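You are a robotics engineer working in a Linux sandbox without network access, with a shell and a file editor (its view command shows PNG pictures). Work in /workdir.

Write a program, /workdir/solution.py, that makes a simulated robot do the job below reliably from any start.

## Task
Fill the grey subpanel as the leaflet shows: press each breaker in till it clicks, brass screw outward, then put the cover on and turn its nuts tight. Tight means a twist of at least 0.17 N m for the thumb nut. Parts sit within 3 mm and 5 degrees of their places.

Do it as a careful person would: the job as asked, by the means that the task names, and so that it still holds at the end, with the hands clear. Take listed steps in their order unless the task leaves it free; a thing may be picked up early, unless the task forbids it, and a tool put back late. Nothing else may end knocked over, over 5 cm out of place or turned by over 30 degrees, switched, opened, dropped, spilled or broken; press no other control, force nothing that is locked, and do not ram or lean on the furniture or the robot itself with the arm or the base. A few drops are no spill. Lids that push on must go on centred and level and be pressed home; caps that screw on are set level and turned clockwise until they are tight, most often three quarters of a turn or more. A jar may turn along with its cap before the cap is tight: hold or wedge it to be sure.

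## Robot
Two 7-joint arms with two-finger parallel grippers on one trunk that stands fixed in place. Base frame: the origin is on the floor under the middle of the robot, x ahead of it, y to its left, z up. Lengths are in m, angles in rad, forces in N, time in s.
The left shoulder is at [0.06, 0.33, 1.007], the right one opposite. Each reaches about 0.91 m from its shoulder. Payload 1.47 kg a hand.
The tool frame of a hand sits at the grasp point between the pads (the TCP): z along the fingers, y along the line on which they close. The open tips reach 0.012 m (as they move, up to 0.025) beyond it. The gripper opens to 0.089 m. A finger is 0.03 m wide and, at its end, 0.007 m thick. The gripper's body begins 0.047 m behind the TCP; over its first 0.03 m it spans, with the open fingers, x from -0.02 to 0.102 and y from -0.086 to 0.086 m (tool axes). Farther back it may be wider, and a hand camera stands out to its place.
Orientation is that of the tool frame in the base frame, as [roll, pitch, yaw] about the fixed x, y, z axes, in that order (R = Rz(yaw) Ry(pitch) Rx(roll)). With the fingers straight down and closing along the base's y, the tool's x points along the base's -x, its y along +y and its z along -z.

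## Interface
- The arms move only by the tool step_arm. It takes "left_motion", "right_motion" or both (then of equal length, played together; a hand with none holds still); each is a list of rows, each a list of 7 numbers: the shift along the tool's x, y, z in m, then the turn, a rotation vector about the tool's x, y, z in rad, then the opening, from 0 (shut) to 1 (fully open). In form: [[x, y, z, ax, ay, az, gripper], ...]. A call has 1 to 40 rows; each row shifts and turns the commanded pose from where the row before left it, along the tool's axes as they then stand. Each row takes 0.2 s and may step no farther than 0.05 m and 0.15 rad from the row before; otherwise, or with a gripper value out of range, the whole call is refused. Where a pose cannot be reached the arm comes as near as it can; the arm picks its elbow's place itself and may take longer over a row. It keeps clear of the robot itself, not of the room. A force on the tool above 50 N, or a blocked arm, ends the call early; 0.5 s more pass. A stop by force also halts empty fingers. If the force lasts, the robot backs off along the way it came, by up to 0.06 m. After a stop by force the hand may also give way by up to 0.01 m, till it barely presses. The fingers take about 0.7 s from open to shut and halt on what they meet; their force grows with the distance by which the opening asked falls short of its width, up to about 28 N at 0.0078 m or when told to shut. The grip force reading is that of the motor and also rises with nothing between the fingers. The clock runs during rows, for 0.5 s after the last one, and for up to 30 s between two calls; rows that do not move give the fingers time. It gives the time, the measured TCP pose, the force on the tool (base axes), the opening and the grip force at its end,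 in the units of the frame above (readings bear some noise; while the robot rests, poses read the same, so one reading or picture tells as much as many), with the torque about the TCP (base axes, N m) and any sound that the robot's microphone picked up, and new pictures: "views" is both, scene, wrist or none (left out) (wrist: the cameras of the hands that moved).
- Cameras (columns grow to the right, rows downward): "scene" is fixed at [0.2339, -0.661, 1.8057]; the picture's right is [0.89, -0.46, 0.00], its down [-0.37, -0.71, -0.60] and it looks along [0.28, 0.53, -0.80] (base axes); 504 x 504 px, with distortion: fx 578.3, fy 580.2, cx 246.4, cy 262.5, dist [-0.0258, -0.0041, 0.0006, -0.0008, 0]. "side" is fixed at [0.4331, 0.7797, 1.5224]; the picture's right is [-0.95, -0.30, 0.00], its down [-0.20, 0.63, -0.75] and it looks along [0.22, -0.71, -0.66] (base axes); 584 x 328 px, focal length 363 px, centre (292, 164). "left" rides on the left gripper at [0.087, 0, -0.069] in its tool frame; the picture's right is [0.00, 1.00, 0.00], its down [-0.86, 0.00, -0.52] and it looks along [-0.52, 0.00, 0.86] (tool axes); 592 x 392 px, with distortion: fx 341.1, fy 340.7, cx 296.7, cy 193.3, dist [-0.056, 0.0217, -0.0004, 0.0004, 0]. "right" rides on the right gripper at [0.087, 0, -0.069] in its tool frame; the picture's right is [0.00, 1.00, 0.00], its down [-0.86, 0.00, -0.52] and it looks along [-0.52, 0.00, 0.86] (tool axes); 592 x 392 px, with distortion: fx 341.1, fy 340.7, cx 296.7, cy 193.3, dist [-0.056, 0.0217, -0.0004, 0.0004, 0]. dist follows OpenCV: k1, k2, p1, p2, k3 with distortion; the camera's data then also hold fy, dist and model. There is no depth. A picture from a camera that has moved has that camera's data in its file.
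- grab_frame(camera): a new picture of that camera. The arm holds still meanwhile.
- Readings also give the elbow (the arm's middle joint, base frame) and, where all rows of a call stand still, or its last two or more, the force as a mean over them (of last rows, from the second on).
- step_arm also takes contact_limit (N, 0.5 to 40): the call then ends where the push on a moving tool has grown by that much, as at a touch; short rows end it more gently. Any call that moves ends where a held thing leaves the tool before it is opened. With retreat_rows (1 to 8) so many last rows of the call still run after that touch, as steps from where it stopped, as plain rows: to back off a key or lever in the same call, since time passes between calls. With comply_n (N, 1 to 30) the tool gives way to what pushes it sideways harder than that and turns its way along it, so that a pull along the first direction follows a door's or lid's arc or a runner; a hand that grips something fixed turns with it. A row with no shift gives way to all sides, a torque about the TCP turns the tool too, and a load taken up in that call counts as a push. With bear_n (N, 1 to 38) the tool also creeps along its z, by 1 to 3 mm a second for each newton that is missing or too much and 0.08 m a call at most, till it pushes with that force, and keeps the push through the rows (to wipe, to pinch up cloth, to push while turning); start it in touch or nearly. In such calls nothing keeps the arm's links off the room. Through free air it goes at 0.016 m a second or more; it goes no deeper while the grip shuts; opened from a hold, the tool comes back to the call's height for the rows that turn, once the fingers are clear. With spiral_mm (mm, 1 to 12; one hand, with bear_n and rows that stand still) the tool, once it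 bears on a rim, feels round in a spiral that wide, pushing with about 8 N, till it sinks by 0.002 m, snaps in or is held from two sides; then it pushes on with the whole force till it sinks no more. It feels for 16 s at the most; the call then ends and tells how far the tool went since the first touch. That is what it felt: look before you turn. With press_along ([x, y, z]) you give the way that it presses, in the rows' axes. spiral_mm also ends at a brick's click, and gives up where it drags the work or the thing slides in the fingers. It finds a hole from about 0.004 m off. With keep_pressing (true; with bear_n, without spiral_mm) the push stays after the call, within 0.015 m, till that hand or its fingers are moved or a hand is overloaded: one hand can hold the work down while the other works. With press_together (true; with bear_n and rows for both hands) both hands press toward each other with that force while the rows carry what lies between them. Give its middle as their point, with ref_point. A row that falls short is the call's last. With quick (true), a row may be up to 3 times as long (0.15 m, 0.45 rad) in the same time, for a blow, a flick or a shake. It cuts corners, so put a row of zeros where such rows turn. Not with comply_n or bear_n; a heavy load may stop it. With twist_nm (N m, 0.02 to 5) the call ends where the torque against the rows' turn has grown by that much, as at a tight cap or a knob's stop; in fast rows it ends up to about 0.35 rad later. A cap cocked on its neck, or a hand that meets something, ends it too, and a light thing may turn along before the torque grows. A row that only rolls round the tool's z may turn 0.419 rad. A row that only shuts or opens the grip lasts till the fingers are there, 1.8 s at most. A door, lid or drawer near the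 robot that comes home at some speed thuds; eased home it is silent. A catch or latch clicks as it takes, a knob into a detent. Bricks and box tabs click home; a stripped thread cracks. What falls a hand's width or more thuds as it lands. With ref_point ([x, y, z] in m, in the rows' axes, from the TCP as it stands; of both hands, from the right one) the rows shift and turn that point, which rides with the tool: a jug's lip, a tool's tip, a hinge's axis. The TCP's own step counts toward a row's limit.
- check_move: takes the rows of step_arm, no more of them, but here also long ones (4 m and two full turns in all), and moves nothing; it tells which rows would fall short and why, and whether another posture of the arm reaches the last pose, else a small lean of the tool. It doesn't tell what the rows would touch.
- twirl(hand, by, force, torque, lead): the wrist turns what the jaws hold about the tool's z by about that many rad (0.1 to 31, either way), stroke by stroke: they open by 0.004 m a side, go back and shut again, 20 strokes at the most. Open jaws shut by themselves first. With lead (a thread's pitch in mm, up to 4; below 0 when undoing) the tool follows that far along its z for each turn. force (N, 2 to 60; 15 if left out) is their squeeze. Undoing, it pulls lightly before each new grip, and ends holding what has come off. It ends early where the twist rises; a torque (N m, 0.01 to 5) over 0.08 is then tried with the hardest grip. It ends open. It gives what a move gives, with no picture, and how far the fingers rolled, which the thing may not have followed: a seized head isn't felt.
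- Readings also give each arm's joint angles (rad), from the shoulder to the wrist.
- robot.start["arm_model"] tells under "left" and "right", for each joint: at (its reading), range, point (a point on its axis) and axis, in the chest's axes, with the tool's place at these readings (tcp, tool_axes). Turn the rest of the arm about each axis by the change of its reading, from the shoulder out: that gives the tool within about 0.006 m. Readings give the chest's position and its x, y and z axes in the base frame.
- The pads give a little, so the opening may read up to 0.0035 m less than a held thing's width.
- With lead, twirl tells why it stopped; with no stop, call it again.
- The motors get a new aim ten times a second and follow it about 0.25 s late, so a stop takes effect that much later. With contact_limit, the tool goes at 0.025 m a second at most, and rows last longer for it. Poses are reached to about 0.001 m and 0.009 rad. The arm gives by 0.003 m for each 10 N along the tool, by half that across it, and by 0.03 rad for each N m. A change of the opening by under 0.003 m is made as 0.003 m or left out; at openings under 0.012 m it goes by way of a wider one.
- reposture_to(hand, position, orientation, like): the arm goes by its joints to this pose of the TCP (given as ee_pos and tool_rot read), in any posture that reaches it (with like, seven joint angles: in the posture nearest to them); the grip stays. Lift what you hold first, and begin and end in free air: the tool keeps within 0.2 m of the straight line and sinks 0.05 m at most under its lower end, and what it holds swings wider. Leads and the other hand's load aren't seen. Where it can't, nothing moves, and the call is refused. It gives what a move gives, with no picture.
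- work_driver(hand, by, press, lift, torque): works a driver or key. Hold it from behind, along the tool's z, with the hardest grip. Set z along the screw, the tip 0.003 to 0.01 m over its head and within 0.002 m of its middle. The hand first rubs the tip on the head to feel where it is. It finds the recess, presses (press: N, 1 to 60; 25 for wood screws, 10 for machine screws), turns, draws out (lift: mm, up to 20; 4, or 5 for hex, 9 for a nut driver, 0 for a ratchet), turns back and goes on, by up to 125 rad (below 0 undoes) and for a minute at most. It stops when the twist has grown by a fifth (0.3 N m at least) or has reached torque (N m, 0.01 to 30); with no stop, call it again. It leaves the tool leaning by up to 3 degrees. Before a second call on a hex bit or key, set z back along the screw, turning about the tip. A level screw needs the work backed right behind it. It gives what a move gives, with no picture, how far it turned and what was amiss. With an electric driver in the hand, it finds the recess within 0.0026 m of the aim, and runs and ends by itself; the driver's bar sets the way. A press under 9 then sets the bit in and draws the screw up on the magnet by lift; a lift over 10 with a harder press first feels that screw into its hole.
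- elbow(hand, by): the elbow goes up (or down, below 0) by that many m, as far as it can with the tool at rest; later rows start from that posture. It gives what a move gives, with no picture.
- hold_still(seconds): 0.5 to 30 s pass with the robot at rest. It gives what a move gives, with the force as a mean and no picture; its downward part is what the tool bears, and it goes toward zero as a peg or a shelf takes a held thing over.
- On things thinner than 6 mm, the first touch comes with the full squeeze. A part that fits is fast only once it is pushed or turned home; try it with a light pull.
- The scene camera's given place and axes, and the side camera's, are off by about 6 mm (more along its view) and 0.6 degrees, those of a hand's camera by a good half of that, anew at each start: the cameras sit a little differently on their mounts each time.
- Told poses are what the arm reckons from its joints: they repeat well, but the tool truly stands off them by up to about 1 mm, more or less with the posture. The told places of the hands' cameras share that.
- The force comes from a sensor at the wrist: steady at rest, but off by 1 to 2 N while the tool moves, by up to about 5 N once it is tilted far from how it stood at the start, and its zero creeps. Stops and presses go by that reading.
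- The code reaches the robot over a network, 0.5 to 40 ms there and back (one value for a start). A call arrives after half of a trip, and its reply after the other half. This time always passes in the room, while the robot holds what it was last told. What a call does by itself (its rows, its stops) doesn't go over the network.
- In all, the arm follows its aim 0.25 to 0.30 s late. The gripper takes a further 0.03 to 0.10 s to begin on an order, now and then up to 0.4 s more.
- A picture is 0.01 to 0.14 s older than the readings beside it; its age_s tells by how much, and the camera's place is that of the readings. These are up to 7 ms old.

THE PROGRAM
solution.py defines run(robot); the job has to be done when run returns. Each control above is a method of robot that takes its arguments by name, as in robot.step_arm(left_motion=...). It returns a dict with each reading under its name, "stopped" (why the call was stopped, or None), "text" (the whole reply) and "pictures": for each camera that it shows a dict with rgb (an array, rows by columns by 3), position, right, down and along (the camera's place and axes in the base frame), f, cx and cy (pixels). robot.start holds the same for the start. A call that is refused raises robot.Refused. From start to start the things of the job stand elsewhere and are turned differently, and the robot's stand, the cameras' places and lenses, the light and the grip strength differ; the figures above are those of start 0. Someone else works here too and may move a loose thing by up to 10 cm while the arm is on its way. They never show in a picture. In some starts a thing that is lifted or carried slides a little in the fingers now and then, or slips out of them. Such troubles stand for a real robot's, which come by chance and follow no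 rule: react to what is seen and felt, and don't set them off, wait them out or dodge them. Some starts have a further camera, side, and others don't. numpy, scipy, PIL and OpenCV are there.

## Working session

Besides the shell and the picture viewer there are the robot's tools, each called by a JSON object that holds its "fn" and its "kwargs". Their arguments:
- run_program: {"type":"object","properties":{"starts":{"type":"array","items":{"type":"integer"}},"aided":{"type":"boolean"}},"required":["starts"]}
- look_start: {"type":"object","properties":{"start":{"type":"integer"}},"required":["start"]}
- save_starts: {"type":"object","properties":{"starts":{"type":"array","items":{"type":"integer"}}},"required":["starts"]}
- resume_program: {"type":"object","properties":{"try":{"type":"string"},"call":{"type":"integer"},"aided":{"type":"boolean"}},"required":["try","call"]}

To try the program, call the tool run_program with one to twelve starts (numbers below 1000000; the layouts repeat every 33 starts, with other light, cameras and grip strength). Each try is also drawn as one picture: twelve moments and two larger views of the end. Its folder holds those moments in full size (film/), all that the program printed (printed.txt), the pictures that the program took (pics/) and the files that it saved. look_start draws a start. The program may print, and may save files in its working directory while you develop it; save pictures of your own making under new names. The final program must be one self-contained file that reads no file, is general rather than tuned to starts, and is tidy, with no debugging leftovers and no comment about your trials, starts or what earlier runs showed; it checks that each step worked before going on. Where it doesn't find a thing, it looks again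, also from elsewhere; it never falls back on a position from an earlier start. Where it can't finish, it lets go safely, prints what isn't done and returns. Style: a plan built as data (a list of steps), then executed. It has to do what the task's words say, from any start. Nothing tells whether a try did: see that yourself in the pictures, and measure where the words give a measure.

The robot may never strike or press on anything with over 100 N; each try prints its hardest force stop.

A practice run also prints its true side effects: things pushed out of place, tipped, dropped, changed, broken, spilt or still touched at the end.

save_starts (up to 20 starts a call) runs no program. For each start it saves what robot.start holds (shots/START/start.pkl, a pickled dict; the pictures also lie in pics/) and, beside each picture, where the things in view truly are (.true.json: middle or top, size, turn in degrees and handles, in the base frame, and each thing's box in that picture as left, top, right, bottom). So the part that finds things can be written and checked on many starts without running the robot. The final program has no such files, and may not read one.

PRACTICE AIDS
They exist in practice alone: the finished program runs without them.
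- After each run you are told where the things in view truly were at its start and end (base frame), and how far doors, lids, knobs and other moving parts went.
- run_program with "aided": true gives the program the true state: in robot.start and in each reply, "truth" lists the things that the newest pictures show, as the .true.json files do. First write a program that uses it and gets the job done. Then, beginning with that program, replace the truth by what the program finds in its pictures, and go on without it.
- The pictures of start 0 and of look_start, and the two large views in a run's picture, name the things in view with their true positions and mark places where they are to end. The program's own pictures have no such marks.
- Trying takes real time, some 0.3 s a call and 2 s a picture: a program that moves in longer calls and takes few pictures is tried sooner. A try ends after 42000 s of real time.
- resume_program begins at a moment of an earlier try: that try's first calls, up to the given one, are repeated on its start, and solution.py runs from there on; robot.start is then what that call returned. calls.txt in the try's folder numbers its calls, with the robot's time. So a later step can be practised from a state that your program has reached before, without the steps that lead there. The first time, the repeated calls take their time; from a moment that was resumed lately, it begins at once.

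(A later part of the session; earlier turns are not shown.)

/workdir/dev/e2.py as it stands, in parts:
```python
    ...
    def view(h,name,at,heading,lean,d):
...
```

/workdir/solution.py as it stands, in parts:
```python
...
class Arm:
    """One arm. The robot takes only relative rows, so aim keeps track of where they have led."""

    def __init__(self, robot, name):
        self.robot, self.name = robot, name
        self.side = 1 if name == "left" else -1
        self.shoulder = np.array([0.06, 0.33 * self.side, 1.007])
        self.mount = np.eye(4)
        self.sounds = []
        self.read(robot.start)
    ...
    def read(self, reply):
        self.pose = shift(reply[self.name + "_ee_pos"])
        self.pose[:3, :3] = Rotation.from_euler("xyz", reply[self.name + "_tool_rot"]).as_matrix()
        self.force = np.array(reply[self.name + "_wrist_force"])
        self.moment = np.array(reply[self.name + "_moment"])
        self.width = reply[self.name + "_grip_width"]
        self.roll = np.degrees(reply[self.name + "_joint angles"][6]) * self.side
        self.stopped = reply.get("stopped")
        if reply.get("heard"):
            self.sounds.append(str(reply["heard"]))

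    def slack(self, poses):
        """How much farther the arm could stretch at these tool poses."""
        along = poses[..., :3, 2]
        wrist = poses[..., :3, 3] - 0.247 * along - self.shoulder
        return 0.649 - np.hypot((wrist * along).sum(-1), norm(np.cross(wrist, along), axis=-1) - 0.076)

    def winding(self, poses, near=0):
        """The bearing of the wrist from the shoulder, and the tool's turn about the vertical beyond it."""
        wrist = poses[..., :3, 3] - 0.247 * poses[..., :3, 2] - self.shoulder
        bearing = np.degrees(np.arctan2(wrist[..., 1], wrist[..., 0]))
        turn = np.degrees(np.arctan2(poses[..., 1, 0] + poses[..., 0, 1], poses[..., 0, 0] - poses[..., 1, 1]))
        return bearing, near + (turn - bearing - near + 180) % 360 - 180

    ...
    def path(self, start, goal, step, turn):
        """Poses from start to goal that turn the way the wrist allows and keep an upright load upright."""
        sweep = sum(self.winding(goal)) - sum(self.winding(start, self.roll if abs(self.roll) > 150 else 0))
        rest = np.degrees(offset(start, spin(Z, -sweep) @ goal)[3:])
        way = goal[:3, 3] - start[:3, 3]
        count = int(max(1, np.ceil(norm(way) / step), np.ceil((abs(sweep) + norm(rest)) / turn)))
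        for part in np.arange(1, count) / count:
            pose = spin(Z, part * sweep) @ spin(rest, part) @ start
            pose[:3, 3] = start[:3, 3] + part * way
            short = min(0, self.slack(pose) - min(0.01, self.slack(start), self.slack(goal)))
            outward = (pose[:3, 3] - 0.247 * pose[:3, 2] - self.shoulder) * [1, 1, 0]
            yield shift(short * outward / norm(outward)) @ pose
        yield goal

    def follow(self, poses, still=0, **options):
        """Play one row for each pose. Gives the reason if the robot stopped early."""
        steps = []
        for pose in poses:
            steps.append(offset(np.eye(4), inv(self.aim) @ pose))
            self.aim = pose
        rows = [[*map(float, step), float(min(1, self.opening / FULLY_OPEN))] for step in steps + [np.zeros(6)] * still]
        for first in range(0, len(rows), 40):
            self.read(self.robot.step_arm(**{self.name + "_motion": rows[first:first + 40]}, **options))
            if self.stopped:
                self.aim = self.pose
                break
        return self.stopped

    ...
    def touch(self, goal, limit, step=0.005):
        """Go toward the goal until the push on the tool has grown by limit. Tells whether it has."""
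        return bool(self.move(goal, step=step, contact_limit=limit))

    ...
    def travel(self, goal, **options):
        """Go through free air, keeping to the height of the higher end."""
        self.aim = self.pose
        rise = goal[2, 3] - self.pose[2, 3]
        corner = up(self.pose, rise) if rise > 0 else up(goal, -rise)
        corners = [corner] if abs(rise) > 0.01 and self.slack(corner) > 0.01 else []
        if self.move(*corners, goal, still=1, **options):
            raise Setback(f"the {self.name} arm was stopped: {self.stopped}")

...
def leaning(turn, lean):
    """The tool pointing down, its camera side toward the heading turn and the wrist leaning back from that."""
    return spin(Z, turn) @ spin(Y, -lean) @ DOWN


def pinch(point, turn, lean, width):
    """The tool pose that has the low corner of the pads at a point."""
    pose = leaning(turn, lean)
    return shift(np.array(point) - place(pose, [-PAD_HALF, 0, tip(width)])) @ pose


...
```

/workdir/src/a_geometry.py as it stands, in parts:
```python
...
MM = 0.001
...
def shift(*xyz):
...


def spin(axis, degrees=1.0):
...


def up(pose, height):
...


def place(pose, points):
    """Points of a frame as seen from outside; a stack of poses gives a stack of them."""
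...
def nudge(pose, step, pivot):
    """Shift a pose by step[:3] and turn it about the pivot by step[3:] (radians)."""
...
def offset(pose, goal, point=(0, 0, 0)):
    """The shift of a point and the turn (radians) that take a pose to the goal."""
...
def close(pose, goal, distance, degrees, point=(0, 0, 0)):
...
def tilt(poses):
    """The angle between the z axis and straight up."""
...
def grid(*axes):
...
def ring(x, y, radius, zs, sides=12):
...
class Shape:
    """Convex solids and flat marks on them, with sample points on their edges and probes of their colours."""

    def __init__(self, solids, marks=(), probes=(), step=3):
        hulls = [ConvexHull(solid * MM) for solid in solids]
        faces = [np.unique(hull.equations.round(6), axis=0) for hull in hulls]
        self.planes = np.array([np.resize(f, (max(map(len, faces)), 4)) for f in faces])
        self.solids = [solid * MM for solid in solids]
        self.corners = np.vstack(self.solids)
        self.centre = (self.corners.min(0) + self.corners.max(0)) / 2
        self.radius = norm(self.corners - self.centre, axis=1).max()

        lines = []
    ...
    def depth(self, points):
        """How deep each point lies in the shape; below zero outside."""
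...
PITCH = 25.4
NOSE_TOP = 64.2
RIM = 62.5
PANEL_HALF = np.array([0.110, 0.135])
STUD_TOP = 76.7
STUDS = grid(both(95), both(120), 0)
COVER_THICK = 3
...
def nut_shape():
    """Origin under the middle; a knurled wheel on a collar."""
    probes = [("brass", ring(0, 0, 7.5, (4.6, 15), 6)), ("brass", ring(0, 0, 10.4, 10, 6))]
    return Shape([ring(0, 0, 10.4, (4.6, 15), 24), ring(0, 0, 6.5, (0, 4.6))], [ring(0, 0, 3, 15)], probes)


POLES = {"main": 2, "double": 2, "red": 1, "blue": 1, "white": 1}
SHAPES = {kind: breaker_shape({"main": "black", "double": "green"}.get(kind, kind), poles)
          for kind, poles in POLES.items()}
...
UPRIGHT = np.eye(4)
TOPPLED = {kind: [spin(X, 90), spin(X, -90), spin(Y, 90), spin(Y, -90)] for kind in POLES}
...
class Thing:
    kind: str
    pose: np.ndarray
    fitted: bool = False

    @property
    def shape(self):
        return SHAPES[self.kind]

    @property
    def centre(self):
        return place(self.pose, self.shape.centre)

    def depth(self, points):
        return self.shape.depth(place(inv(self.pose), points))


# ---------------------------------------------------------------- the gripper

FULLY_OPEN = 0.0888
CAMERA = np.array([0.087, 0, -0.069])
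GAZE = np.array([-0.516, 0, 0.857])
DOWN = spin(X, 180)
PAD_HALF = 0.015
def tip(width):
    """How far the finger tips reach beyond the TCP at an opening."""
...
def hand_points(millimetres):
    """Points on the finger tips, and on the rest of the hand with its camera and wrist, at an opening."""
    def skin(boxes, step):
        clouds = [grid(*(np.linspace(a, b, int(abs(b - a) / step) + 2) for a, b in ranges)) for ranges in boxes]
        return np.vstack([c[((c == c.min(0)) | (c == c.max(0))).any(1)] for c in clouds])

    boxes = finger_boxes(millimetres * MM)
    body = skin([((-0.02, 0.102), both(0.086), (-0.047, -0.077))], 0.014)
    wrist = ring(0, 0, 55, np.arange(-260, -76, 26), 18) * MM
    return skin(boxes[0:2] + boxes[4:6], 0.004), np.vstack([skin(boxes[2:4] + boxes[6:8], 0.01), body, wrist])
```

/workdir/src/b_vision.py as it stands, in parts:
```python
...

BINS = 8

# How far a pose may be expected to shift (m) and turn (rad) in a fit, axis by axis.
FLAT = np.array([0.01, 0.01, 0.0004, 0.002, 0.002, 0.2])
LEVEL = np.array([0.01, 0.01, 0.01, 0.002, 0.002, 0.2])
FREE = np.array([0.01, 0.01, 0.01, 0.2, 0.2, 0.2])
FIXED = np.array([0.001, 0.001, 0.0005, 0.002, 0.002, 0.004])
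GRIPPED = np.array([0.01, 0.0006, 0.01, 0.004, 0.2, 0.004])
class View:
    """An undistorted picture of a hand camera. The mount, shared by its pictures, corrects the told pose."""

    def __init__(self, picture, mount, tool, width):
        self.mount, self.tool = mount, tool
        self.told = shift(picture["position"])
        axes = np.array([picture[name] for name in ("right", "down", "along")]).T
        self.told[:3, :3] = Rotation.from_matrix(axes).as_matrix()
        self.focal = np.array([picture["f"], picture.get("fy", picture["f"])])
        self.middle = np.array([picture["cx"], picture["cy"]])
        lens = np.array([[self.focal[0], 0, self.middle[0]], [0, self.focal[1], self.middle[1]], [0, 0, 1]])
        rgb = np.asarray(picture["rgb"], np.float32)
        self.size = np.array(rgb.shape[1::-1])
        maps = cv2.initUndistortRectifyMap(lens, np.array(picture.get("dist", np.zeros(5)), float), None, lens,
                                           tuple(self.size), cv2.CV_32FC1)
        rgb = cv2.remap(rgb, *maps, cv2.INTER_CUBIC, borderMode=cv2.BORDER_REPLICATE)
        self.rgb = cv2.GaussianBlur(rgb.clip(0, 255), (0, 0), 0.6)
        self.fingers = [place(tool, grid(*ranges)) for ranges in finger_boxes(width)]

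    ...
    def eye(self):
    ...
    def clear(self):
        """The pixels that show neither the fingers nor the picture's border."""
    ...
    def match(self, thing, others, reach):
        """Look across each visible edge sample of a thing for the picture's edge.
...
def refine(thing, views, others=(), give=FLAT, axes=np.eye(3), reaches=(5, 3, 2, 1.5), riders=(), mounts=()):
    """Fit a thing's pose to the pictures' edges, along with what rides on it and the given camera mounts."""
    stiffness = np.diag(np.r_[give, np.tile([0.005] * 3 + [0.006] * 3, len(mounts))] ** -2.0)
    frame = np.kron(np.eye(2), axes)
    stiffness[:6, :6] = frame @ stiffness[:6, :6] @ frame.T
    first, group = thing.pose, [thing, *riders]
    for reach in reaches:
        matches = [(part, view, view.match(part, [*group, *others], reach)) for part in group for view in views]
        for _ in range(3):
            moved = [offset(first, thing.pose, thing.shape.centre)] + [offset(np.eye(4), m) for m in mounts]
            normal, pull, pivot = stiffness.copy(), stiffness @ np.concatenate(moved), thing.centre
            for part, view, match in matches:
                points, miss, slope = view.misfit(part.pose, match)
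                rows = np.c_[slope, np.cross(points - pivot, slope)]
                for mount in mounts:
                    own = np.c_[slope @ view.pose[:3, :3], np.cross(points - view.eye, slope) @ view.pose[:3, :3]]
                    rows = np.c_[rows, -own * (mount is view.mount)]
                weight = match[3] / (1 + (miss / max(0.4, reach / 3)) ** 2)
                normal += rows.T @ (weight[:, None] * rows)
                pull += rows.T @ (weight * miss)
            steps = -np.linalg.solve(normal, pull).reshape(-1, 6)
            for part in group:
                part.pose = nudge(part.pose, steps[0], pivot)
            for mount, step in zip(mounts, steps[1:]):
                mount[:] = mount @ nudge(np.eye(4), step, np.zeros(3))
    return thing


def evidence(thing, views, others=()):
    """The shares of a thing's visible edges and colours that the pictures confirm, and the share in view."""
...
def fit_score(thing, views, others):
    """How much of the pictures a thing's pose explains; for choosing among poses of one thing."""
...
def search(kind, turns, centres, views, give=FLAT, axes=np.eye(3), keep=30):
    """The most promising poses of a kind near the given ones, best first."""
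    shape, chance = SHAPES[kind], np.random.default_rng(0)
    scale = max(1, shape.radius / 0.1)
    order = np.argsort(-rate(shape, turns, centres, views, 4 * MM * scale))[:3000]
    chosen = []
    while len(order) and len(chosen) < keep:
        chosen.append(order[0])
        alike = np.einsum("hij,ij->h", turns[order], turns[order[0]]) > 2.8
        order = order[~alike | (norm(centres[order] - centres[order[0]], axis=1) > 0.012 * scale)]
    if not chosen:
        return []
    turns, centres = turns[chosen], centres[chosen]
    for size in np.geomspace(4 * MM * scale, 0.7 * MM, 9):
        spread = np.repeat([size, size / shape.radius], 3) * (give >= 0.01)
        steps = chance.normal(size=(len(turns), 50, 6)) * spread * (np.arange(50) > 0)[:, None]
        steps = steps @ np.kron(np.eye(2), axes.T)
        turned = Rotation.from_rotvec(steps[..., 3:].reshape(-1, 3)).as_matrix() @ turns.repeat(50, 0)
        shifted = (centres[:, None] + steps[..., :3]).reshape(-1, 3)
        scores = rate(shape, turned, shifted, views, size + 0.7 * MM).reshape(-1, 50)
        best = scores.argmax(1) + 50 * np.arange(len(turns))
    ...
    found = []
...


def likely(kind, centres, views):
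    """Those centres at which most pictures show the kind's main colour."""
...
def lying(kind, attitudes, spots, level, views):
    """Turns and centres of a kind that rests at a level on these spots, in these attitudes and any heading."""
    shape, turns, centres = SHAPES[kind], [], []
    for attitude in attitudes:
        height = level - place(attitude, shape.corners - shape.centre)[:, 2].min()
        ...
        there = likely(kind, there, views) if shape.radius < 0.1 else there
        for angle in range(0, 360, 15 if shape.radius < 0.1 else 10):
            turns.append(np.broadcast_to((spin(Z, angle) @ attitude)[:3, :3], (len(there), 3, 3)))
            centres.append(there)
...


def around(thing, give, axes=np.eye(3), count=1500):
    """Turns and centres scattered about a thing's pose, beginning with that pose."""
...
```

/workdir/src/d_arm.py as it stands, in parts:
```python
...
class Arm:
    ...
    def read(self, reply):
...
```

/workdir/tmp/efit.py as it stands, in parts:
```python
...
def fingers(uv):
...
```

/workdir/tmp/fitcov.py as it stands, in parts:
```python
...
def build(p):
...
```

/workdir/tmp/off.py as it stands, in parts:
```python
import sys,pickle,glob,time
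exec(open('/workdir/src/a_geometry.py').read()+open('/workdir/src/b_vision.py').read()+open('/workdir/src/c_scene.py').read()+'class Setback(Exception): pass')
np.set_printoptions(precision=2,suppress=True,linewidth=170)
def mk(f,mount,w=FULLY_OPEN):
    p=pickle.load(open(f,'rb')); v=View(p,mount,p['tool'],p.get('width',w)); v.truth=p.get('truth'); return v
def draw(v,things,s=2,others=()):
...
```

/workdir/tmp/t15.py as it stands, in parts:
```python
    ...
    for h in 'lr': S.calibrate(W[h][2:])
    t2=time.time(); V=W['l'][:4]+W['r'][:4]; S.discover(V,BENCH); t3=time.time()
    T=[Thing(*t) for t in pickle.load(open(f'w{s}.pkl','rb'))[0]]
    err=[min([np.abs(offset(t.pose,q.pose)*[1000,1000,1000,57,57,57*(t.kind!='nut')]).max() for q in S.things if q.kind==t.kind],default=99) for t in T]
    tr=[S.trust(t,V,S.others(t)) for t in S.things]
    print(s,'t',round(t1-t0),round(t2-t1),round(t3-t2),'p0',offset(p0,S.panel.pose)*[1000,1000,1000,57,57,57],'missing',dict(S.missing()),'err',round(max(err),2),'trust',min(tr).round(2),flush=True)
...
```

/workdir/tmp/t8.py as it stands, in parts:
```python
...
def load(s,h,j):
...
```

```bash
cd /workdir; python - <<'EOF'
s=open('src/a_geometry.py').read()
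s=s.replace("def __init__(self, solids, marks=(), probes=(), step=3):\n","def __init__(self, solids, marks=(), probes=(), step=3, round_=False):\n        self.round = round_\n")
s=s.replace("    return Shape([ring(0, 0, 10.4, (4.6, 15), 24), ring(0, 0, 6.5, (0, 4.6))], [ring(0, 0, 3, 15)], probes)","    solids = [ring(0, 0, 10.4, (4.6, 15), 24), ring(0, 0, 6.5, (0, 4.6))]\n    return Shape(solids, [ring(0, 0, 3, 15)], probes, round_=True)")
s=s.replace('''# ---------------------------------------------------------------- the gripper
''','''class Terrain:
    """The height of the bench and of what stands on it, on a millimetre grid."""
    CORNER, CELLS = np.array([0.25, -0.75]), np.array([800, 1500])

    def __init__(self, level, things):
        self.level = level
        self.tops = {0: np.full(self.CELLS, level, np.float32)}
        for thing in things:
            for solid, planes in zip(thing.shape.solids, thing.shape.planes):
                cells = np.array(self.cells(place(thing.pose, solid)))
                patch = tuple(slice(low, high + 1) for low, high in zip(cells.min(1), cells.max(1)))
                x, y = np.mgrid[patch][..., None] * MM + self.CORNER[:, None, None, None]
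                a, b, c, d = (planes @ inv(thing.pose)).T
                c = np.where(np.abs(c) < 1e-9, 1e-9, c)
                z = -(a * x + b * y + d) / c
                top, bottom = z[..., c > 0].min(-1), z[..., c < 0].max(-1)
                self.tops[0][patch] = np.maximum(self.tops[0][patch], np.where(top >= bottom, top, 0))

    def cells(self, points):
        return tuple(((points[..., k] - self.CORNER[k]) / MM + 0.5).astype(int).clip(0, self.CELLS[k] - 1)
                     for k in range(2))

    def height(self, points, berth):
        """The greatest height within so many millimetres of each point."""
        if berth not in self.tops:
            disc = cv2.getStructuringElement(cv2.MORPH_ELLIPSE, (2 * berth + 1,) * 2)
            self.tops[berth] = cv2.dilate(self.tops[0], disc)
        return self.tops[berth][self.cells(points)]

    def bare(self, points, berth):
        return self.height(points, berth) < self.level + MM

    def room(self, tools, openings):
        """How far the hand could come straight down from each of these poses."""
        room = np.zeros(len(tools))
        millimetres = np.rint(np.broadcast_to(openings, len(tools)) / MM).astype(int)
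        for opening in np.unique(millimetres):
            which = millimetres == opening
            tips, rest = (place(tools[which], points) for points in hand_points(opening))
            room[which] = np.minimum((tips[..., 2] - self.height(tips, 1)).min(1),
                                     (rest[..., 2] - self.height(rest, 7)).min(1) - 3 * MM)
        return room


# ---------------------------------------------------------------- the gripper
''')
open('src/a_geometry.py','w').write(s)

s=open('src/b_vision.py').read()
s=s.replace("FLAT = np.array([0.01, 0.01, 0.0004,","FLAT = np.array([0.01, 0.01, 0.0006,")
s=s.replace('''alike = np.einsum("hij,ij->h", turns[order], turns[order[0]]) > 2.8''','''alike = np.einsum("hij,ij,j->h", turns[order], turns[order[0]], 3 * Z if shape.round else np.ones(3)) > 2.8''')
s=s.replace("        for angle in range(0, 360, 15 if shape.radius < 0.1 else 10):\n","        step = 360 if shape.round and abs(attitude[2, 2]) > 0.5 else 15 if shape.radius < 0.1 else 10\n        for angle in range(0, 360, step):\n")
s=s.replace('''    def __init__(self, picture, mount, tool, width):
        self.mount, self.tool = mount, tool
''','''    def __init__(self, picture, mount, tool, width, camera=None):
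        self.mount, self.camera = mount, camera
''')
open('src/b_vision.py','w').write(s)
EOF
cat > src/c_scene.py <<'EOF'
# ---------------------------------------------------------------- what is where

BENCH_HEIGHT = 0.74
BENCH = grid(np.arange(0.48, 0.9, 0.006), np.arange(-0.55, 0.55, 0.006))
BATTENS = 0.014

# The share of a thing's edges that the pictures must confirm.
SURE, FOUND, FOLLOWED = 0.7, 0.6, 0.5


class Setback(Exception):
    """Something went wrong in a way that a new look and a new attempt may put right."""


class Scene:
    """The panel and the parts, as far as the pictures have shown them."""

    def __init__(self, stock):
        self.stock, self.things, self.lost = stock, [], {}
        self.level = BENCH_HEIGHT
        self.panel, self.datums = None, {}

    def others(self, thing):
        return [other for other in self.things if other is not thing]

    def loose(self, kind=None):
        return [thing for thing in self.things if not thing.fitted and kind in (None, thing.kind)]

    def missing(self):
        return self.stock - Counter(thing.kind for thing in self.things)

    def forget(self, thing):
        if thing in self.things:
            self.things.remove(thing)
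            self.lost[thing.kind] = thing

    def on_panel(self, thing):
        return (np.abs(place(inv(self.panel.pose), thing.centre)[:2]) < PANEL_HALF).all()

    def find_panel(self, views):
        """Search the bench for the panel, then make sure that it is neither whole slots off nor end for end."""
        rough = search("panel", *lying("panel", [UPRIGHT], BENCH[::5], self.level, views), views, LEVEL, keep=15)
        if not rough:
            raise Setback("the panel is not to be seen")
        poses = np.array([rough[0].pose @ shift(0, slots * PITCH * MM, 0) @ spin(Z, turn)
                          for slots, turn in grid(np.arange(-5, 6), (0, 180))])
        found = search("panel", poses[:, :3, :3], place(poses, SHAPES["panel"].centre[None])[:, 0], views, LEVEL)
        found = [refine(guess, views, give=LEVEL) for guess in found[:4] + rough[:1]]
        self.panel = max(found, key=lambda guess: fit_score(guess, views, ()))
        self.panel.fitted = True
        self.things = [self.panel]

    def calibrate(self, views):
        """Fit one camera's mount and the panel together. The panel then gives the bench's height."""
        refine(self.panel, views, give=LEVEL, reaches=(14, 12, 10, 8, 7, 6, 5, 4, 3, 2, 1.5), mounts=[views[0].mount])
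        if evidence(self.panel, views)[0] < 0.74:
            raise Setback("the pictures of the panel do not agree")
        self.datums[views[0].camera] = self.panel.pose
        self.level = np.mean([datum[2, 3] for datum in self.datums.values()])

    def sight_panel(self, view):
        """Take the panel and what is fitted to it as this view shows them, which cancels the arm's own error."""
        back = self.datums[view.camera] @ inv(self.panel.pose)
        riders = [thing for thing in self.others(self.panel) if thing.fitted]
        for thing in (self.panel, *riders):
            thing.pose = back @ thing.pose
        refine(self.panel, [view], self.loose(), FIXED, reaches=(5, 3.5, 2.5, 1.5), riders=riders)

    def follow(self, thing, views, give=FLAT, axes=np.eye(3)):
        """Fit a thing anew near where it was. Tells whether it is still there."""
        others = self.others(thing)
        found = search(thing.kind, *around(thing, give, axes), views, give, axes, keep=6)[:2]
        found = [refine(guess, views, others, give, axes) for guess in [Thing(thing.kind, thing.pose), *found]]
        best = max(found, key=lambda guess: fit_score(guess, views, others))
        there = trust(best, views, others) > FOLLOWED and not crowded(best, others)
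        if there:
            thing.pose = best.pose
        return there

    def review(self, views):
        """Bring the loose things in view up to date, and forget those that are gone."""
        for thing in self.loose():
            edges, _, seen = evidence(thing, views, self.others(thing))
            if seen > 0.2 and edges < SURE and not self.follow(thing, views) and edges < FOLLOWED:
                self.forget(thing)

    def discover(self, views, spots, thorough):
        """Look for the missing things over these spots: upright, and if thorough then in other poses too."""
        ways = [self.standing, self.where_lost, self.toppled, self.tumbled] if thorough else [self.standing]
        for way, kind in itertools.product(ways, self.missing()):
            wanted = 0
            while self.missing()[kind] not in (0, wanted):
                wanted = self.missing()[kind]
                turns, centres, give = way(kind, spots, views)
                free = ~inside(centres, self.others(self.panel), 6 * MM)
                for guess in search(kind, turns[free], centres[free], views, give)[:4 * wanted + 2]:
                    if self.missing()[kind] and not crowded(guess, self.things):
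                        self.admit(guess, views, give, FOUND if way == self.standing else SURE)

    def admit(self, guess, views, give, least):
        """Take a guess, or the same turned end for end, among the known things if the pictures bear it out."""
        twins = [refine(Thing(guess.kind, guess.pose @ spin(Z, turn)), views, self.things, give) for turn in (0, 180)]
        best = max(twins, key=lambda twin: fit_score(twin, views, self.things))
        if trust(best, views, self.things) > least and not crowded(best, self.things):
            self.things.append(best)

    def bare(self, spots):
        large = [thing for thing in self.things if thing.shape.radius > 0.1]
        return spots[Terrain(self.level, large).bare(spots, 5)]

    def standing(self, kind, spots, views):
        if kind == "cover":
            return *lying(kind, [UPRIGHT], self.bare(spots)[::5], self.level + BATTENS, views), LEVEL
        return *lying(kind, [UPRIGHT], self.bare(spots), self.level, views), FLAT

    def toppled(self, kind, spots, views):
        return *lying(kind, TOPPLED[kind], self.bare(spots), self.level, views), FLAT

    def where_lost(self, kind, spots, views):
        if kind not in self.lost:
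            return *NOWHERE, FREE
        spread = np.repeat([0.01 + 0.25 * SHAPES[kind].radius, 0.35], 3)
        return *around(self.lost[kind], spread, count=30000), FREE

    def tumbled(self, kind, spots, views):
        centres = np.vstack([np.c_[spots, np.full(len(spots), self.level + z)] for z in np.arange(0.008, 0.14, 0.006)])
        centres = likely(kind, centres, views)
        centres = centres[~inside(centres, self.things, 6 * MM)]
        count = min(250000, 500 * len(centres))
        if kind == "cover" or not count:
            return *NOWHERE, FREE
        return Rotation.random(count, random_state=0).as_matrix(), np.resize(centres, (count, 3)), FREE


def trust(thing, views, others):
    edges, colours, seen = evidence(thing, views, others)
    return min(edges, colours + 0.25) if seen > 0.1 else 0


def inside(points, things, margin=2 * MM):
    within = np.zeros(len(points), bool)
    for thing in things:
        near = norm(points - thing.centre, axis=1) < thing.shape.radius
        within[near] |= thing.depth(points[near]) > -margin
    return within


def crowded(thing, others):
    return inside(thing.centre[None], [other for other in others if other.kind != "panel"])[0]


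EOF
python - <<'EOF'
s=open('/workdir/src/b_vision.py').read()
s=s.replace("    shape, turns, centres = SHAPES[kind], [], []\n","    shape, turns, centres = SHAPES[kind], [NOWHERE[0]], [NOWHERE[1]]\n")
s=s.replace("BINS = 8\n","BINS = 8\nNOWHERE = np.zeros((0, 3, 3)), np.zeros((0, 3))\n")
open('/workdir/src/b_vision.py','w').write(s)
EOF
cd tmp; sed -i "s/+'class Setback(Exception): pass')/)/; s/v=View(p,mount,p\['tool'\],p.get('width',w))/v=View(p,mount,p['tool'],p.get('width',w),f.split('\/')[-1][0])/" off.py
sed -i 's/S.discover(V,BENCH)/S.discover(V,BENCH,False)/; s/S.trust(/trust(/; s/for t in S.things\]$/for t in S.things[1:]]/' t15.py
export OMP_NUM_THREADS=1 OPENBLAS_NUM_THREADS=1; (python t15.py 200 201 202 203 204 >o1.txt 2>&1 & python t15.py 205 206 207 208 209 >o2.txt 2>&1; wait); cat o1.txt o2.txt | cut -c1-160
```

```text
200 t 6 6 30 p0 [-0.75  0.63 -4.14 -0.15 -0.04 -0.28] missing {} err 0.5 trust 0.81
201 t 5 6 31 p0 [-1.34 -5.37  3.77  0.03 -0.35  0.08] missing {} err 0.19 trust 0.78
202 t 5 6 28 p0 [-1.42  2.67 -6.91  0.34  0.29 -0.05] missing {} err 0.78 trust 0.78
203 t 5 7 37 p0 [ 0.7   2.06  1.77  0.23 -0.1   0.07] missing {} err 0.87 trust 0.61
204 t 5 6 30 p0 [ 3.37  3.43 -5.51 -0.39  0.33 -0.11] missing {} err 0.41 trust 0.79
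205 t 5 6 30 p0 [ -2.2    2.94 -10.    -0.08   0.3   -0.6 ] missing {} err 0.73 trust 0.77
206 t 5 6 35 p0 [ 1.26 -5.34  4.8  -0.38 -0.2  -0.05] missing {} err 0.26 trust 0.76
207 t 5 6 31 p0 [ 1.07 -1.14  7.77 -0.05  0.06 -0.18] missing {} err 0.3 trust 0.75
208 t 5 6 35 p0 [-4.7   1.92 -3.14  0.14  0.32 -0.48] missing {} err 0.33 trust 0.73
209 t 5 6 30 p0 [-1.5  -0.36  5.35  0.05  0.22 -0.38] missing {} err 0.78 trust 0.71
```

```bash
cd /workdir; python - <<'EOF'
s=open('src/a_geometry.py').read()
s=s.replace('''    return skin(boxes[0:2] + boxes[4:6], 0.004), np.vstack(''','''    stroke = tip((millimetres - 9) * MM) - tip(millimetres * MM)
    return skin(boxes[0:2] + boxes[4:6], 0.004) + stroke * Z, np.vstack(''')
s=s.replace('''    fitted: bool = False
''','''    fitted: bool = False
    held: bool = False
''')
open('src/a_geometry.py','w').write(s)
s=open('src/c_scene.py').read()
s=s.replace("if not thing.fitted and kind in (None, thing.kind)]","if not (thing.fitted or thing.held) and kind in (None, thing.kind)]")
s=s.replace("refine(self.panel, [view], self.loose(), FIXED,","refine(self.panel, [view], self.things, FIXED,")
open('src/c_scene.py','w').write(s)
s=open('src/b_vision.py').read()
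s=s.replace("view.match(part, [*group, *others], reach)","view.match(part, others, reach)")
open('src/b_vision.py','w').write(s)
EOF
cat > src/d_arm.py <<'EOF'
# ---------------------------------------------------------------- the arms

HEADROOM = 0.1


class Arm:
    """One arm. The robot takes only relative rows, so aim keeps track of where they have led."""

    def __init__(self, robot, name, scene):
        self.robot, self.name, self.scene = robot, name, scene
        self.side = 1 if name == "left" else -1
        self.shoulder = np.array([0.06, 0.33 * self.side, 1.007])
        self.park = leaning(0, 0)
        self.park[:3, 3] = 0.45, 0.42 * self.side, 1.02
        self.mount = np.eye(4)
        self.load = self.hold = self.load_width = None
        self.sounds = []
        self.read(robot.start)
        self.aim, self.opening = self.pose, self.width

    def read(self, reply):
        self.pose = shift(reply[self.name + "_ee_pos"])
        self.pose[:3, :3] = Rotation.from_euler("xyz", reply[self.name + "_tool_rot"]).as_matrix()
        self.force = np.array(reply[self.name + "_wrist_force"])
        self.moment = np.array(reply[self.name + "_moment"])
        self.width = reply[self.name + "_grip_width"]
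        self.roll = np.degrees(reply[self.name + "_joint angles"][6]) * self.side
        self.stopped = reply.get("stopped")
        if self.stopped:
            self.aim = self.pose
        if reply.get("heard"):
            self.sounds.append(str(reply["heard"]))
        if self.load:
            self.load.pose = self.pose @ inv(self.hold)
            if abs(self.width - self.load_width) > 4 * MM:
                self.load_width = self.width
                raise Setback(f"the {self.load.kind} slipped from the fingers")

    def take(self, thing, hold):
        self.load, self.hold, self.load_width = thing, hold, self.width
        thing.held = True

    def release(self):
        thing, self.load = self.load, None
        thing.held = False
        return thing

    # Reach

    def slack(self, poses):
        """How much farther the arm could stretch at these tool poses."""
        along = poses[..., :3, 2]
        wrist = poses[..., :3, 3] - 0.247 * along - self.shoulder
        return 0.649 - np.hypot((wrist * along).sum(-1), norm(np.cross(wrist, along), axis=-1) - 0.076)

    def winding(self, poses, near=0):
        """The bearing of the wrist from the shoulder, and the tool's turn about the vertical beyond it."""
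        wrist = poses[..., :3, 3] - 0.247 * poses[..., :3, 2] - self.shoulder
        bearing = np.degrees(np.arctan2(wrist[..., 1], wrist[..., 0]))
        turn = np.degrees(np.arctan2(poses[..., 1, 0] + poses[..., 0, 1], poses[..., 0, 0] - poses[..., 1, 1]))
        return bearing, near + (turn - bearing - near + 180) % 360 - 180

    def strain(self, poses):
        """How awkward these tool poses are for the arm; endless where it cannot come to them from above."""
        slack = np.minimum(self.slack(poses), self.slack(up(poses, 0.08)) + 0.004)
        winding, lean = np.abs(self.winding(poses)[1]), 180 - tilt(poses)
        cost = ((0.035 - slack).clip(0) / 0.02) ** 2 + (lean / 42) ** 4 + (winding / 150) ** 4
        return np.where((slack > 0.008) & (slack < 0.36) & (winding < 160) & (lean < 58), cost, np.inf)

    def within_reach(self, pose, margin):
        outward = (pose[:3, 3] - 0.247 * pose[:3, 2] - self.shoulder) * [1, 1, 0]
        return shift(min(0, self.slack(pose) - margin) * outward / norm(outward)) @ pose

    def aloft(self, pose):
        """The pose, raised if need be until the hand and its load pass over everything on the bench."""
        points = list(hand_points(round(self.width / MM)))
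        if self.load:
            points.append(place(inv(self.hold), self.load.shape.corners))
        return up(pose, max(0, self.scene.level + HEADROOM - place(pose, np.vstack(points))[:, 2].min()))

    def path(self, start, goal, step, turn):
        """Poses from start to goal that turn the way the wrist allows and keep an upright load upright."""
        wound = abs(self.winding(start)[1]) > 162
        sweep = sum(self.winding(goal)) - sum(self.winding(start, self.roll if wound else 0))
        rest = np.degrees(offset(start, spin(Z, -sweep) @ goal)[3:])
        way = goal[:3, 3] - start[:3, 3]
        count = int(max(1, np.ceil(norm(way) / step), np.ceil((abs(sweep) + norm(rest)) / turn)))
        for part in np.arange(1, count) / count:
            pose = spin(Z, part * sweep) @ spin(rest, part) @ start
            pose[:3, 3] = start[:3, 3] + part * way
            yield self.within_reach(pose, min(0.01, self.slack(start), self.slack(goal)))
        yield goal

    def route(self, start, goal, step=0.03, turn=7.5):
        """Poses that lead straight up from start, and over everything to a pose above the goal."""
        start, first, last = start, self.aloft(start), self.aloft(goal)
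        return [*self.line(start, first, step), *map(self.aloft, self.path(first, last, step, turn))]

    @staticmethod
    def line(start, goal, step, turn=4):
        way = offset(start, goal)
        count = int(np.ceil(max(norm(way[:3]) / step, np.degrees(norm(way[3:])) / turn) - 1e-6))
        return [nudge(start, way * (k + 1) / count, start[:3, 3]) for k in range(count)]

    def rows(self, poses):
        steps = [offset(np.eye(4), inv(a) @ b) for a, b in zip([self.aim, *poses], poses)]
        return [[*map(float, step), float(min(1, self.opening / FULLY_OPEN))] for step in steps]

    def can_visit(self, *goals):
        """Whether the robot itself finds that the arm can come down on these poses in turn."""
        poses = [self.aim]
        for goal in goals:
            poses += [*self.route(poses[-1], goal, step=0.2, turn=30), goal]
        try:
            reply = self.robot.check_move(**{self.name + "_motion": self.rows(poses[1:])})
        except self.robot.Refused:
            return False
        return not reply.get(self.name + " hand would fall short")

    # Motion

    def follow(self, poses, still=0, **options):
        """Play one row for each pose. Gives the reason if the robot stopped early."""
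        poses = [*poses, *[[self.aim, *poses][-1]] * still]
        self.stopped = None
        while poses and not self.stopped:
            rows = self.rows(poses[:40])
            self.aim, poses = poses[:40][-1], poses[40:]
            self.read(self.robot.step_arm(**{self.name + "_motion": rows}, **options))
        return self.stopped

    def move(self, goal, step=0.02, **options):
        return self.follow(self.line(self.aim, goal, step), **options)

    def touch(self, goal, limit):
        """Go toward the goal until the push on the tool has grown by limit. Tells whether it has."""
        return bool(self.move(goal, step=0.005, contact_limit=limit))

    def grip(self, opening):
        self.opening = opening
        self.follow([], still=1)

    def settle(self, goal, within, points=np.zeros((1, 3))):
        """Trim the arm's landing error until these points of the tool are where the goal has them."""
        for attempt in range(7):
            if norm((place(goal, points) - place(self.pose, points)) * [1, 1, 0.3], axis=1).max() < within:
                break
            self.aim = nudge(goal, -offset(self.pose, goal) * (0.55 if attempt else 0.9), goal[:3, 3])
            if self.move(goal, step=0.01):
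                return
        self.aim = goal

    def rise(self):
        self.move(self.aloft(self.aim))

    def travel(self, goal, opening=None):
        """Go through free air to the goal, or to the lowest safe height above it."""
        if opening is not None and opening != self.opening:
            self.rise()
            self.opening = opening
        if self.follow(self.route(self.aim, goal), still=1):
            raise Setback(f"the {self.name} arm was stopped: {self.stopped}")
        if not close(self.pose, self.aim, 0.008, 4):
            self.reposture(self.aim)

    def reposture(self, goal):
        """Let the arm find another posture for a pose that it fell short of."""
        self.aim = self.pose
        try:
            self.rise()
            self.read(self.robot.reposture_to(hand=self.name, position=up(goal, 0.06)[:3, 3].tolist(),
                                              orientation=Rotation.from_matrix(goal[:3, :3]).as_euler("xyz").tolist()))
        except self.robot.Refused:
            pass
        self.aim = self.pose
        if not close(self.pose, up(goal, 0.06), 0.02, 6) or self.move(goal) or not close(self.pose, goal, 0.008, 4):
            self.aim = self.pose
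            raise Setback(f"the {self.name} arm fell short")

    # Sight

    def look(self):
        reply = self.robot.grab_frame(camera=self.name)
        return View(reply["pictures"][self.name], self.mount, self.pose, self.width, self.name)

    def look_at(self, point, turn, lean, distance):
        """Look at a point, from a heading that is counted outward from the line from the shoulder."""
        bearing = np.degrees(np.arctan2(*(point - self.shoulder)[1::-1]))
        pose = leaning(bearing + turn * self.side, lean)
        pose = shift(point - place(pose, CAMERA + distance * GAZE)) @ pose
        self.travel(self.within_reach(pose, 0.02), FULLY_OPEN)
        return self.look()


def leaning(turn, lean):
    """The tool pointing down, its camera side toward the heading turn and the wrist leaning back from that."""
    return spin(Z, turn) @ spin(Y, -lean) @ DOWN


def pinch(point, turn, lean, width):
    """The tool pose that has the low corner of the pads at a point."""
    pose = leaning(turn, lean)
    return shift(np.array(point) - place(pose, [-PAD_HALF, 0, tip(width)])) @ pose


EOF
cat > src/e_planner.py <<'EOF'
# ---------------------------------------------------------------- choosing grasps and places

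GRASP = np.dtype([("hold", float, (4, 4)), ("width", float), ("opening", float), ("cost", float)])
MARGIN = 2 * MM
LET_GO = 6 * MM


def grips(kind):
    """Where a kind may be gripped: points between the pads, turns of the hand, width, spare opening, penalty."""
    if kind == "cover":
        return [([(0, 0, 24)], (90, 270), 12, 20, 0)]
    if kind == "nut":
        return [([(0, 0, 10)], range(0, 360, 10), 22, 14, 0)]
    width = POLES[kind] * PITCH - 0.5
    return [(grid((-5, 0, 5), 0, 57), (0, 180), width, 9, 0), ([(0, 0, 38)], (0, 180), width, 9, 1),
            ([(0, 0, 38)], (90, 270), 76, 10, 3), ([(0, 0, 60)], (90, 270), 40, 9, 3),
            (grid((-2, 8, 18), 0, 72), (0, 180), width - 12.1, 9, 3)]


@cache
def all_grasps(kind):
    ways = []
    for points, turns, width, spare, penalty in grips(kind):
        for point, turn, lean in itertools.product(points, turns, range(-180, 180, 5)):
            hold = shift(np.array(point) * MM) @ leaning(turn, lean) @ shift(0, 0, 0.012 - tip(width * MM))
            ways += [(hold, width * MM, (width + spare) * MM, penalty),
                     (hold, width * MM, (width + 0.55 * spare) * MM, penalty + 1)]
    return np.array(ways, GRASP)


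def grasps(thing, terrain):
    """The ways to take a thing as it lies, each as deep as its surroundings allow."""
    ways = all_grasps(thing.kind)
    tools = thing.pose @ ways["hold"]
    from_above = (tools[:, 2, 2] < -0.5) & (np.abs(tools[:, 2, 1]) < 0.45)
    ways, tools = ways[from_above], tools[from_above]
    upward = Z - tools[:, 2, 1, None] * tools[:, :3, 1]
    for _ in range(2):
        tools[:, :3, 3] += upward * (MARGIN - terrain.room(tools, ways["opening"])).clip(min=0)[:, None]
    ways["hold"] = inv(thing.pose) @ tools
    pad = grid(np.arange(-14.25, 15, 1.5), 0, np.arange(-41.25, 0, 1.5)) * MM
    firm = {"nut": 50, "cover": 250}.get(thing.kind, 450)
    for way in ways:
        points = place(way["hold"], pad + [0, way["width"] / 2 - MM, tip(way["width"])])
        points = points[thing.shape.depth(points) > 0]
        if len(points) < 4:
            way["cost"] = np.inf
        else:
            lever = norm((place(thing.pose, (points.mean(0) - thing.shape.centre)) - thing.pose[:3, 3])[:2])
            way["cost"] += np.sqrt(max(1, firm / (2.25 * len(points)))) * (1.5 + lever / 0.02) - 1.5
    return ways[np.isfinite(ways["cost"]) & (terrain.room(tools, ways["opening"]) > MARGIN / 2)]


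@cache
def free_grasps(kind, attitude):
    """The grasps of a kind that lies alone in one of its attitudes (0 is upright)."""
    thing = Thing(kind, resting(kind, attitude, (0.7, 0), 0, 0.5))
    return grasps(thing, Terrain(0.5, [thing]))


def resting(kind, attitude, spot, turn, level):
    shape, pose = SHAPES[kind], spin(Z, turn) @ [UPRIGHT, *TOPPLED[kind]][attitude]
    middle = place(pose, shape.centre)
    return shift(spot[0] - middle[0], spot[1] - middle[1], level - place(pose, shape.corners)[:, 2].min()) @ pose


def landing(arm, ways, pose, terrain, drop=0, most=40):
    """The costs of these grasps with their thing at a pose. The fingers may let go up to drop above it."""
    tools = pose @ ways["hold"]
    costs = ways["cost"] + arm.strain(tools)
    best = np.argsort(costs)[:min(most, np.isfinite(costs).sum())]
    short = (MARGIN / 2 - terrain.room(tools[best], ways["width"][best] + LET_GO)).clip(min=0)
    total = np.full(len(ways), np.inf)
    total[best] = np.where(short <= drop + MARGIN / 2, costs[best] + short / 0.03, np.inf)
    return total


def priced(ways, costs):
    ways = ways[np.isfinite(costs)]
    ways["cost"] = costs[np.isfinite(costs)]
    return ways


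@dataclass
class Hop:
    """One carry: which arm takes which thing how, and where to."""
    cost: float
    arm: Arm
    thing: Thing
    grasp: np.void
    goal: np.ndarray
    final: bool


class Planner:
    def __init__(self, scene, arms):
        self.scene, self.arms = scene, arms
        self.chance = np.random.default_rng(0)
        self.doubt = 0
        self.worktop = self.battens = None

    def note_worktop(self):
        """Things may be set down among where they first stood, but not on the cover's battens."""
        self.worktop = Delaunay(np.vstack([place(t.pose, t.shape.corners)[:, :2] for t in self.scene.things]))
        self.battens = Thing("cover", self.scene.loose("cover")[0].pose)

    def terrain(self, without=None):
        return Terrain(self.scene.level, self.scene.others(without))

    def takes(self, thing):
        """For each arm, the ways it can take a thing. Doubt after setbacks makes it try other ways."""
        ways = grasps(thing, self.terrain())
        costs = ways["cost"] + self.doubt * self.chance.random(len(ways))
        return {arm: priced(ways, costs + arm.strain(thing.pose @ ways["hold"])) for arm in self.arms}

    def direct(self, thing, takes, seats, drop):
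        terrain = self.terrain(thing)
        for (arm, ways), seat in itertools.product(takes.items(), seats):
            costs = landing(arm, ways, seat, terrain, drop, most=400 // len(seats) + 20)
            yield from (Hop(costs[k], arm, thing, ways[k], seat, True) for k in np.argsort(costs)[:3])

    def spots(self, thing, attitude, count):
        """Free places on the bench for a thing, with room for the fingers around it."""
        if thing.kind == "cover":
            return [self.battens.pose]
        terrain = Terrain(self.scene.level, [self.battens, *self.scene.others(thing)])
        places = BENCH[terrain.bare(BENCH, 25) & (self.worktop.find_simplex(BENCH) >= 0)]
        found = []
        for spot in self.chance.permutation(np.tile(places, (4, 1))):
            pose = resting(thing.kind, attitude, spot, self.chance.uniform(0, 360), self.scene.level)
            points = place(pose, thing.shape.points[::5])
            if terrain.bare(points, 18).all() and (self.worktop.find_simplex(points[:, :2]) >= 0).all():
                found.append(pose)
            if len(found) == count:
                break
        return found

    def staged(self, thing, takes, seats, drop):
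        """Hops to the bench, rated also by how well the thing could go on from there to a seat or to its feet."""
        terrain = self.terrain(thing)
        upright = tilt(thing.pose) < 45
        for attitude in range(1 if upright else 1 + len(TOPPLED[thing.kind])):
            onward, ways = {}, free_grasps(thing.kind, attitude)
            for arm in self.arms:
                if attitude:
                    costs = ways["cost"] + 8 + ((180 - tilt(ways["hold"])) / 30) ** 4
                else:
                    costs = np.min([ways["cost"] + np.inf] + [landing(arm, ways, seat, terrain, drop, 400)
                                                             for seat in seats[::4]], 0)
                onward[arm] = priced(ways, costs)
            for spot in self.spots(thing, attitude, 150 if attitude else 500):
                later = min(landing(arm, onward[arm], spot, terrain, most=12).min(initial=40) for arm in self.arms)
                later = min(later, 40 if attitude else 20) + norm(spot[:3, 3] - thing.pose[:3, 3])
                for arm, ways in takes.items():
                    if len(ways):
                        costs = landing(arm, ways, spot, terrain, most=12)
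                        yield Hop(costs.min() + later + 2, arm, thing, ways[costs.argmin()], spot, False)

    def next_hop(self, things, seats, drop):
        """Straight to a seat if that is easy, else by way of the bench, else a neighbour is set aside first."""
        takes = {thing: self.takes(thing) for thing in things}
        hop = self.first_feasible(h for t in things for h in self.direct(t, takes[t], seats, drop))
        if not hop or hop.cost > 8:
            easiest = sorted(things, key=lambda t: min(ways["cost"].min(initial=99) for ways in takes[t].values()))
            hops = [h for t in easiest[:2] for h in self.staged(t, takes[t], seats, drop)]
            hop = self.first_feasible(hops + [hop] * bool(hop))
        neighbours = [other for other in self.scene.loose() if other not in things and other.kind != "cover"]
        for other in sorted(neighbours, key=lambda o: norm(o.centre - things[0].centre))[:0 if hop else 3]:
            hop = hop or self.first_feasible(self.staged(other, self.takes(other), [], 0))
        if not hop:
            raise Setback(f"there is no way to take the {things[0].kind}")
        return hop

    @staticmethod
    def first_feasible(hops):
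        for hop in sorted((hop for hop in hops if np.isfinite(hop.cost)), key=lambda hop: hop.cost)[:25]:
            if hop.arm.can_visit(hop.thing.pose @ hop.grasp["hold"], hop.goal @ hop.grasp["hold"]):
                return hop
        return None

    def resting_place(self, arm):
        """Where an arm can best set down what it holds."""
        thing, terrain = arm.load, self.terrain(arm.load)
        way = np.array([(arm.hold, arm.width, arm.width, 0)], GRASP)
        options = [(landing(arm, way, spot, terrain, 0.01)[0] + 5 * bool(attitude), spot)
                   for attitude in range(1 + len(TOPPLED[thing.kind])) for spot in self.spots(thing, attitude, 200)]
        cost, spot = min(options, key=lambda option: option[0], default=(np.inf, None))
        if np.isinf(cost):
            raise Setback(f"there is nowhere to set the {thing.kind} down")
        return spot

    def pressing(self, thing, arms):
        """The arm, and the pose of its shut fingers in a breaker's frame, for pressing beside the toggle."""
        ways = grid((-2, -6, -10, -13), range(0, 360, 10), range(12, 40, 3))
        holds = np.array([pinch((x * MM, 0, NOSE_TOP * MM), turn, lean, 0) for x, turn, lean in ways])
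        tools = thing.pose @ holds
        base = np.where(self.terrain().room(tools, 0) > -0.3 * MM, np.abs(ways[:, 0]) / 6, np.inf)
        costs = np.array([base + arm.strain(tools) + np.abs(arm.winding(tools)[1]) / 90 for arm in arms])
        costs += np.arange(len(arms))[:, None] + self.doubt * self.chance.random(costs.shape)
        if np.isinf(costs.min()):
            raise Setback("the breaker is out of reach")
        which, way = np.unravel_index(costs.argmin(), costs.shape)
        return arms[which], holds[way]

    def strokes(self, nut, seat):
        """The arm, its hold on a nut, and the widest clockwise sweep of headings in which it can turn it."""
        terrain, options = self.terrain(nut), []
        for arm, lean in itertools.product(self.arms, range(10, 40, 3)):
            hold = pinch((-0.0025 / np.tan(np.radians(lean)), 0, 0.003), 0, lean, 0.022)
            turns = np.arange(100, -101, -5) + arm.winding(seat @ hold)[0] - np.degrees(offset(UPRIGHT, seat)[5])
            tools = np.array([seat @ spin(Z, turn) @ hold for turn in turns])
            fine = (arm.strain(tools) < 3) & (arm.slack(tools) > 0.015) & (terrain.room(tools, 0.036) > MM)
            for ok, run in itertools.groupby(zip(fine, turns), key=lambda pair: pair[0]):
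                sweep = [turn for _, turn in run]
                options += [(len(sweep) - lean / 4, arm, hold, sweep)] * int(ok and len(sweep) > 6)
        if not options:
            raise Setback("the nut is out of reach")
        return max(options, key=lambda option: option[0])[1:]


EOF
cat > src/f_job.py <<'EOF'
# ---------------------------------------------------------------- the job

ATTEMPTS = 10
TIGHT = 0.2
NEAR, FAR = -1, 1

# Views as point (x, y to the arm's side), turn, lean and distance; and as turn and lean about one point.
OVERVIEW = [((0.62, 0.33), 0, 31, 0.36), ((0.76, 0.33), 0, 31, 0.36),
            ((0.70, 0.15), 15, 31, 0.36), ((0.62, 0.08), 5, 31, 0.33)]
ROUND_PANEL = [(-32, 31), (-67, 28), (0, 46), (48, 33), (0, 14)]
ROUND_THING = [(0, 30), (-55, 28), (50, 30)]


@dataclass(frozen=True)
class Fit:
    """How a kind goes onto its seat. Heights are above the seat."""
    gates: tuple     # heights at which it is lined up anew
    within: float    # how exactly
    home: float      # a touch below this height means that it is on
    drop: float      # the fingers may let go this high where they have no room
    push: float      # N


FITS = {kind: Fit((0.054, 0.014), 0.45 * MM, 0.003, 0.027, 4) for kind in POLES}
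FITS.update(cover=Fit((0.022,), 0.6 * MM, 0.002, 0, 7), nut=Fit((0.015,), 0.4 * MM, 0.009, 0, 3))
FEELING = np.array([(0, 0), (0, 0), (0, 1), (0, -1), (1, 0), (-1, 0)]) * 0.5 * MM


@dataclass(frozen=True, eq=False)
class Step:
    words: str
    action: str
    kind: str = None
    seat: np.ndarray = None   # in the panel's frame


def breaker_step(kind, row, slot):
    """Slots count from the cable gland's end; a two-pole breaker also takes the next one."""
    seat = shift(row * 39.3 * MM, (5 - slot - POLES[kind] / 2) * PITCH * MM, 11.3 * MM) @ spin(Z, 90 - 90 * row)
    return Step(f"press the {kind} breaker into slot {slot} of the {'far' if row == FAR else 'near'} row",
                "fit_breaker", kind, seat)


LEAFLET = [("main", NEAR, 1),
           ("double", FAR, 3), ("double", FAR, 7),
           ("red", FAR, 2), ("red", FAR, 6), ("red", NEAR, 4), ("red", NEAR, 3),
           ("blue", FAR, 1), ("blue", NEAR, 7), ("blue", NEAR, 5), ("blue", NEAR, 8),
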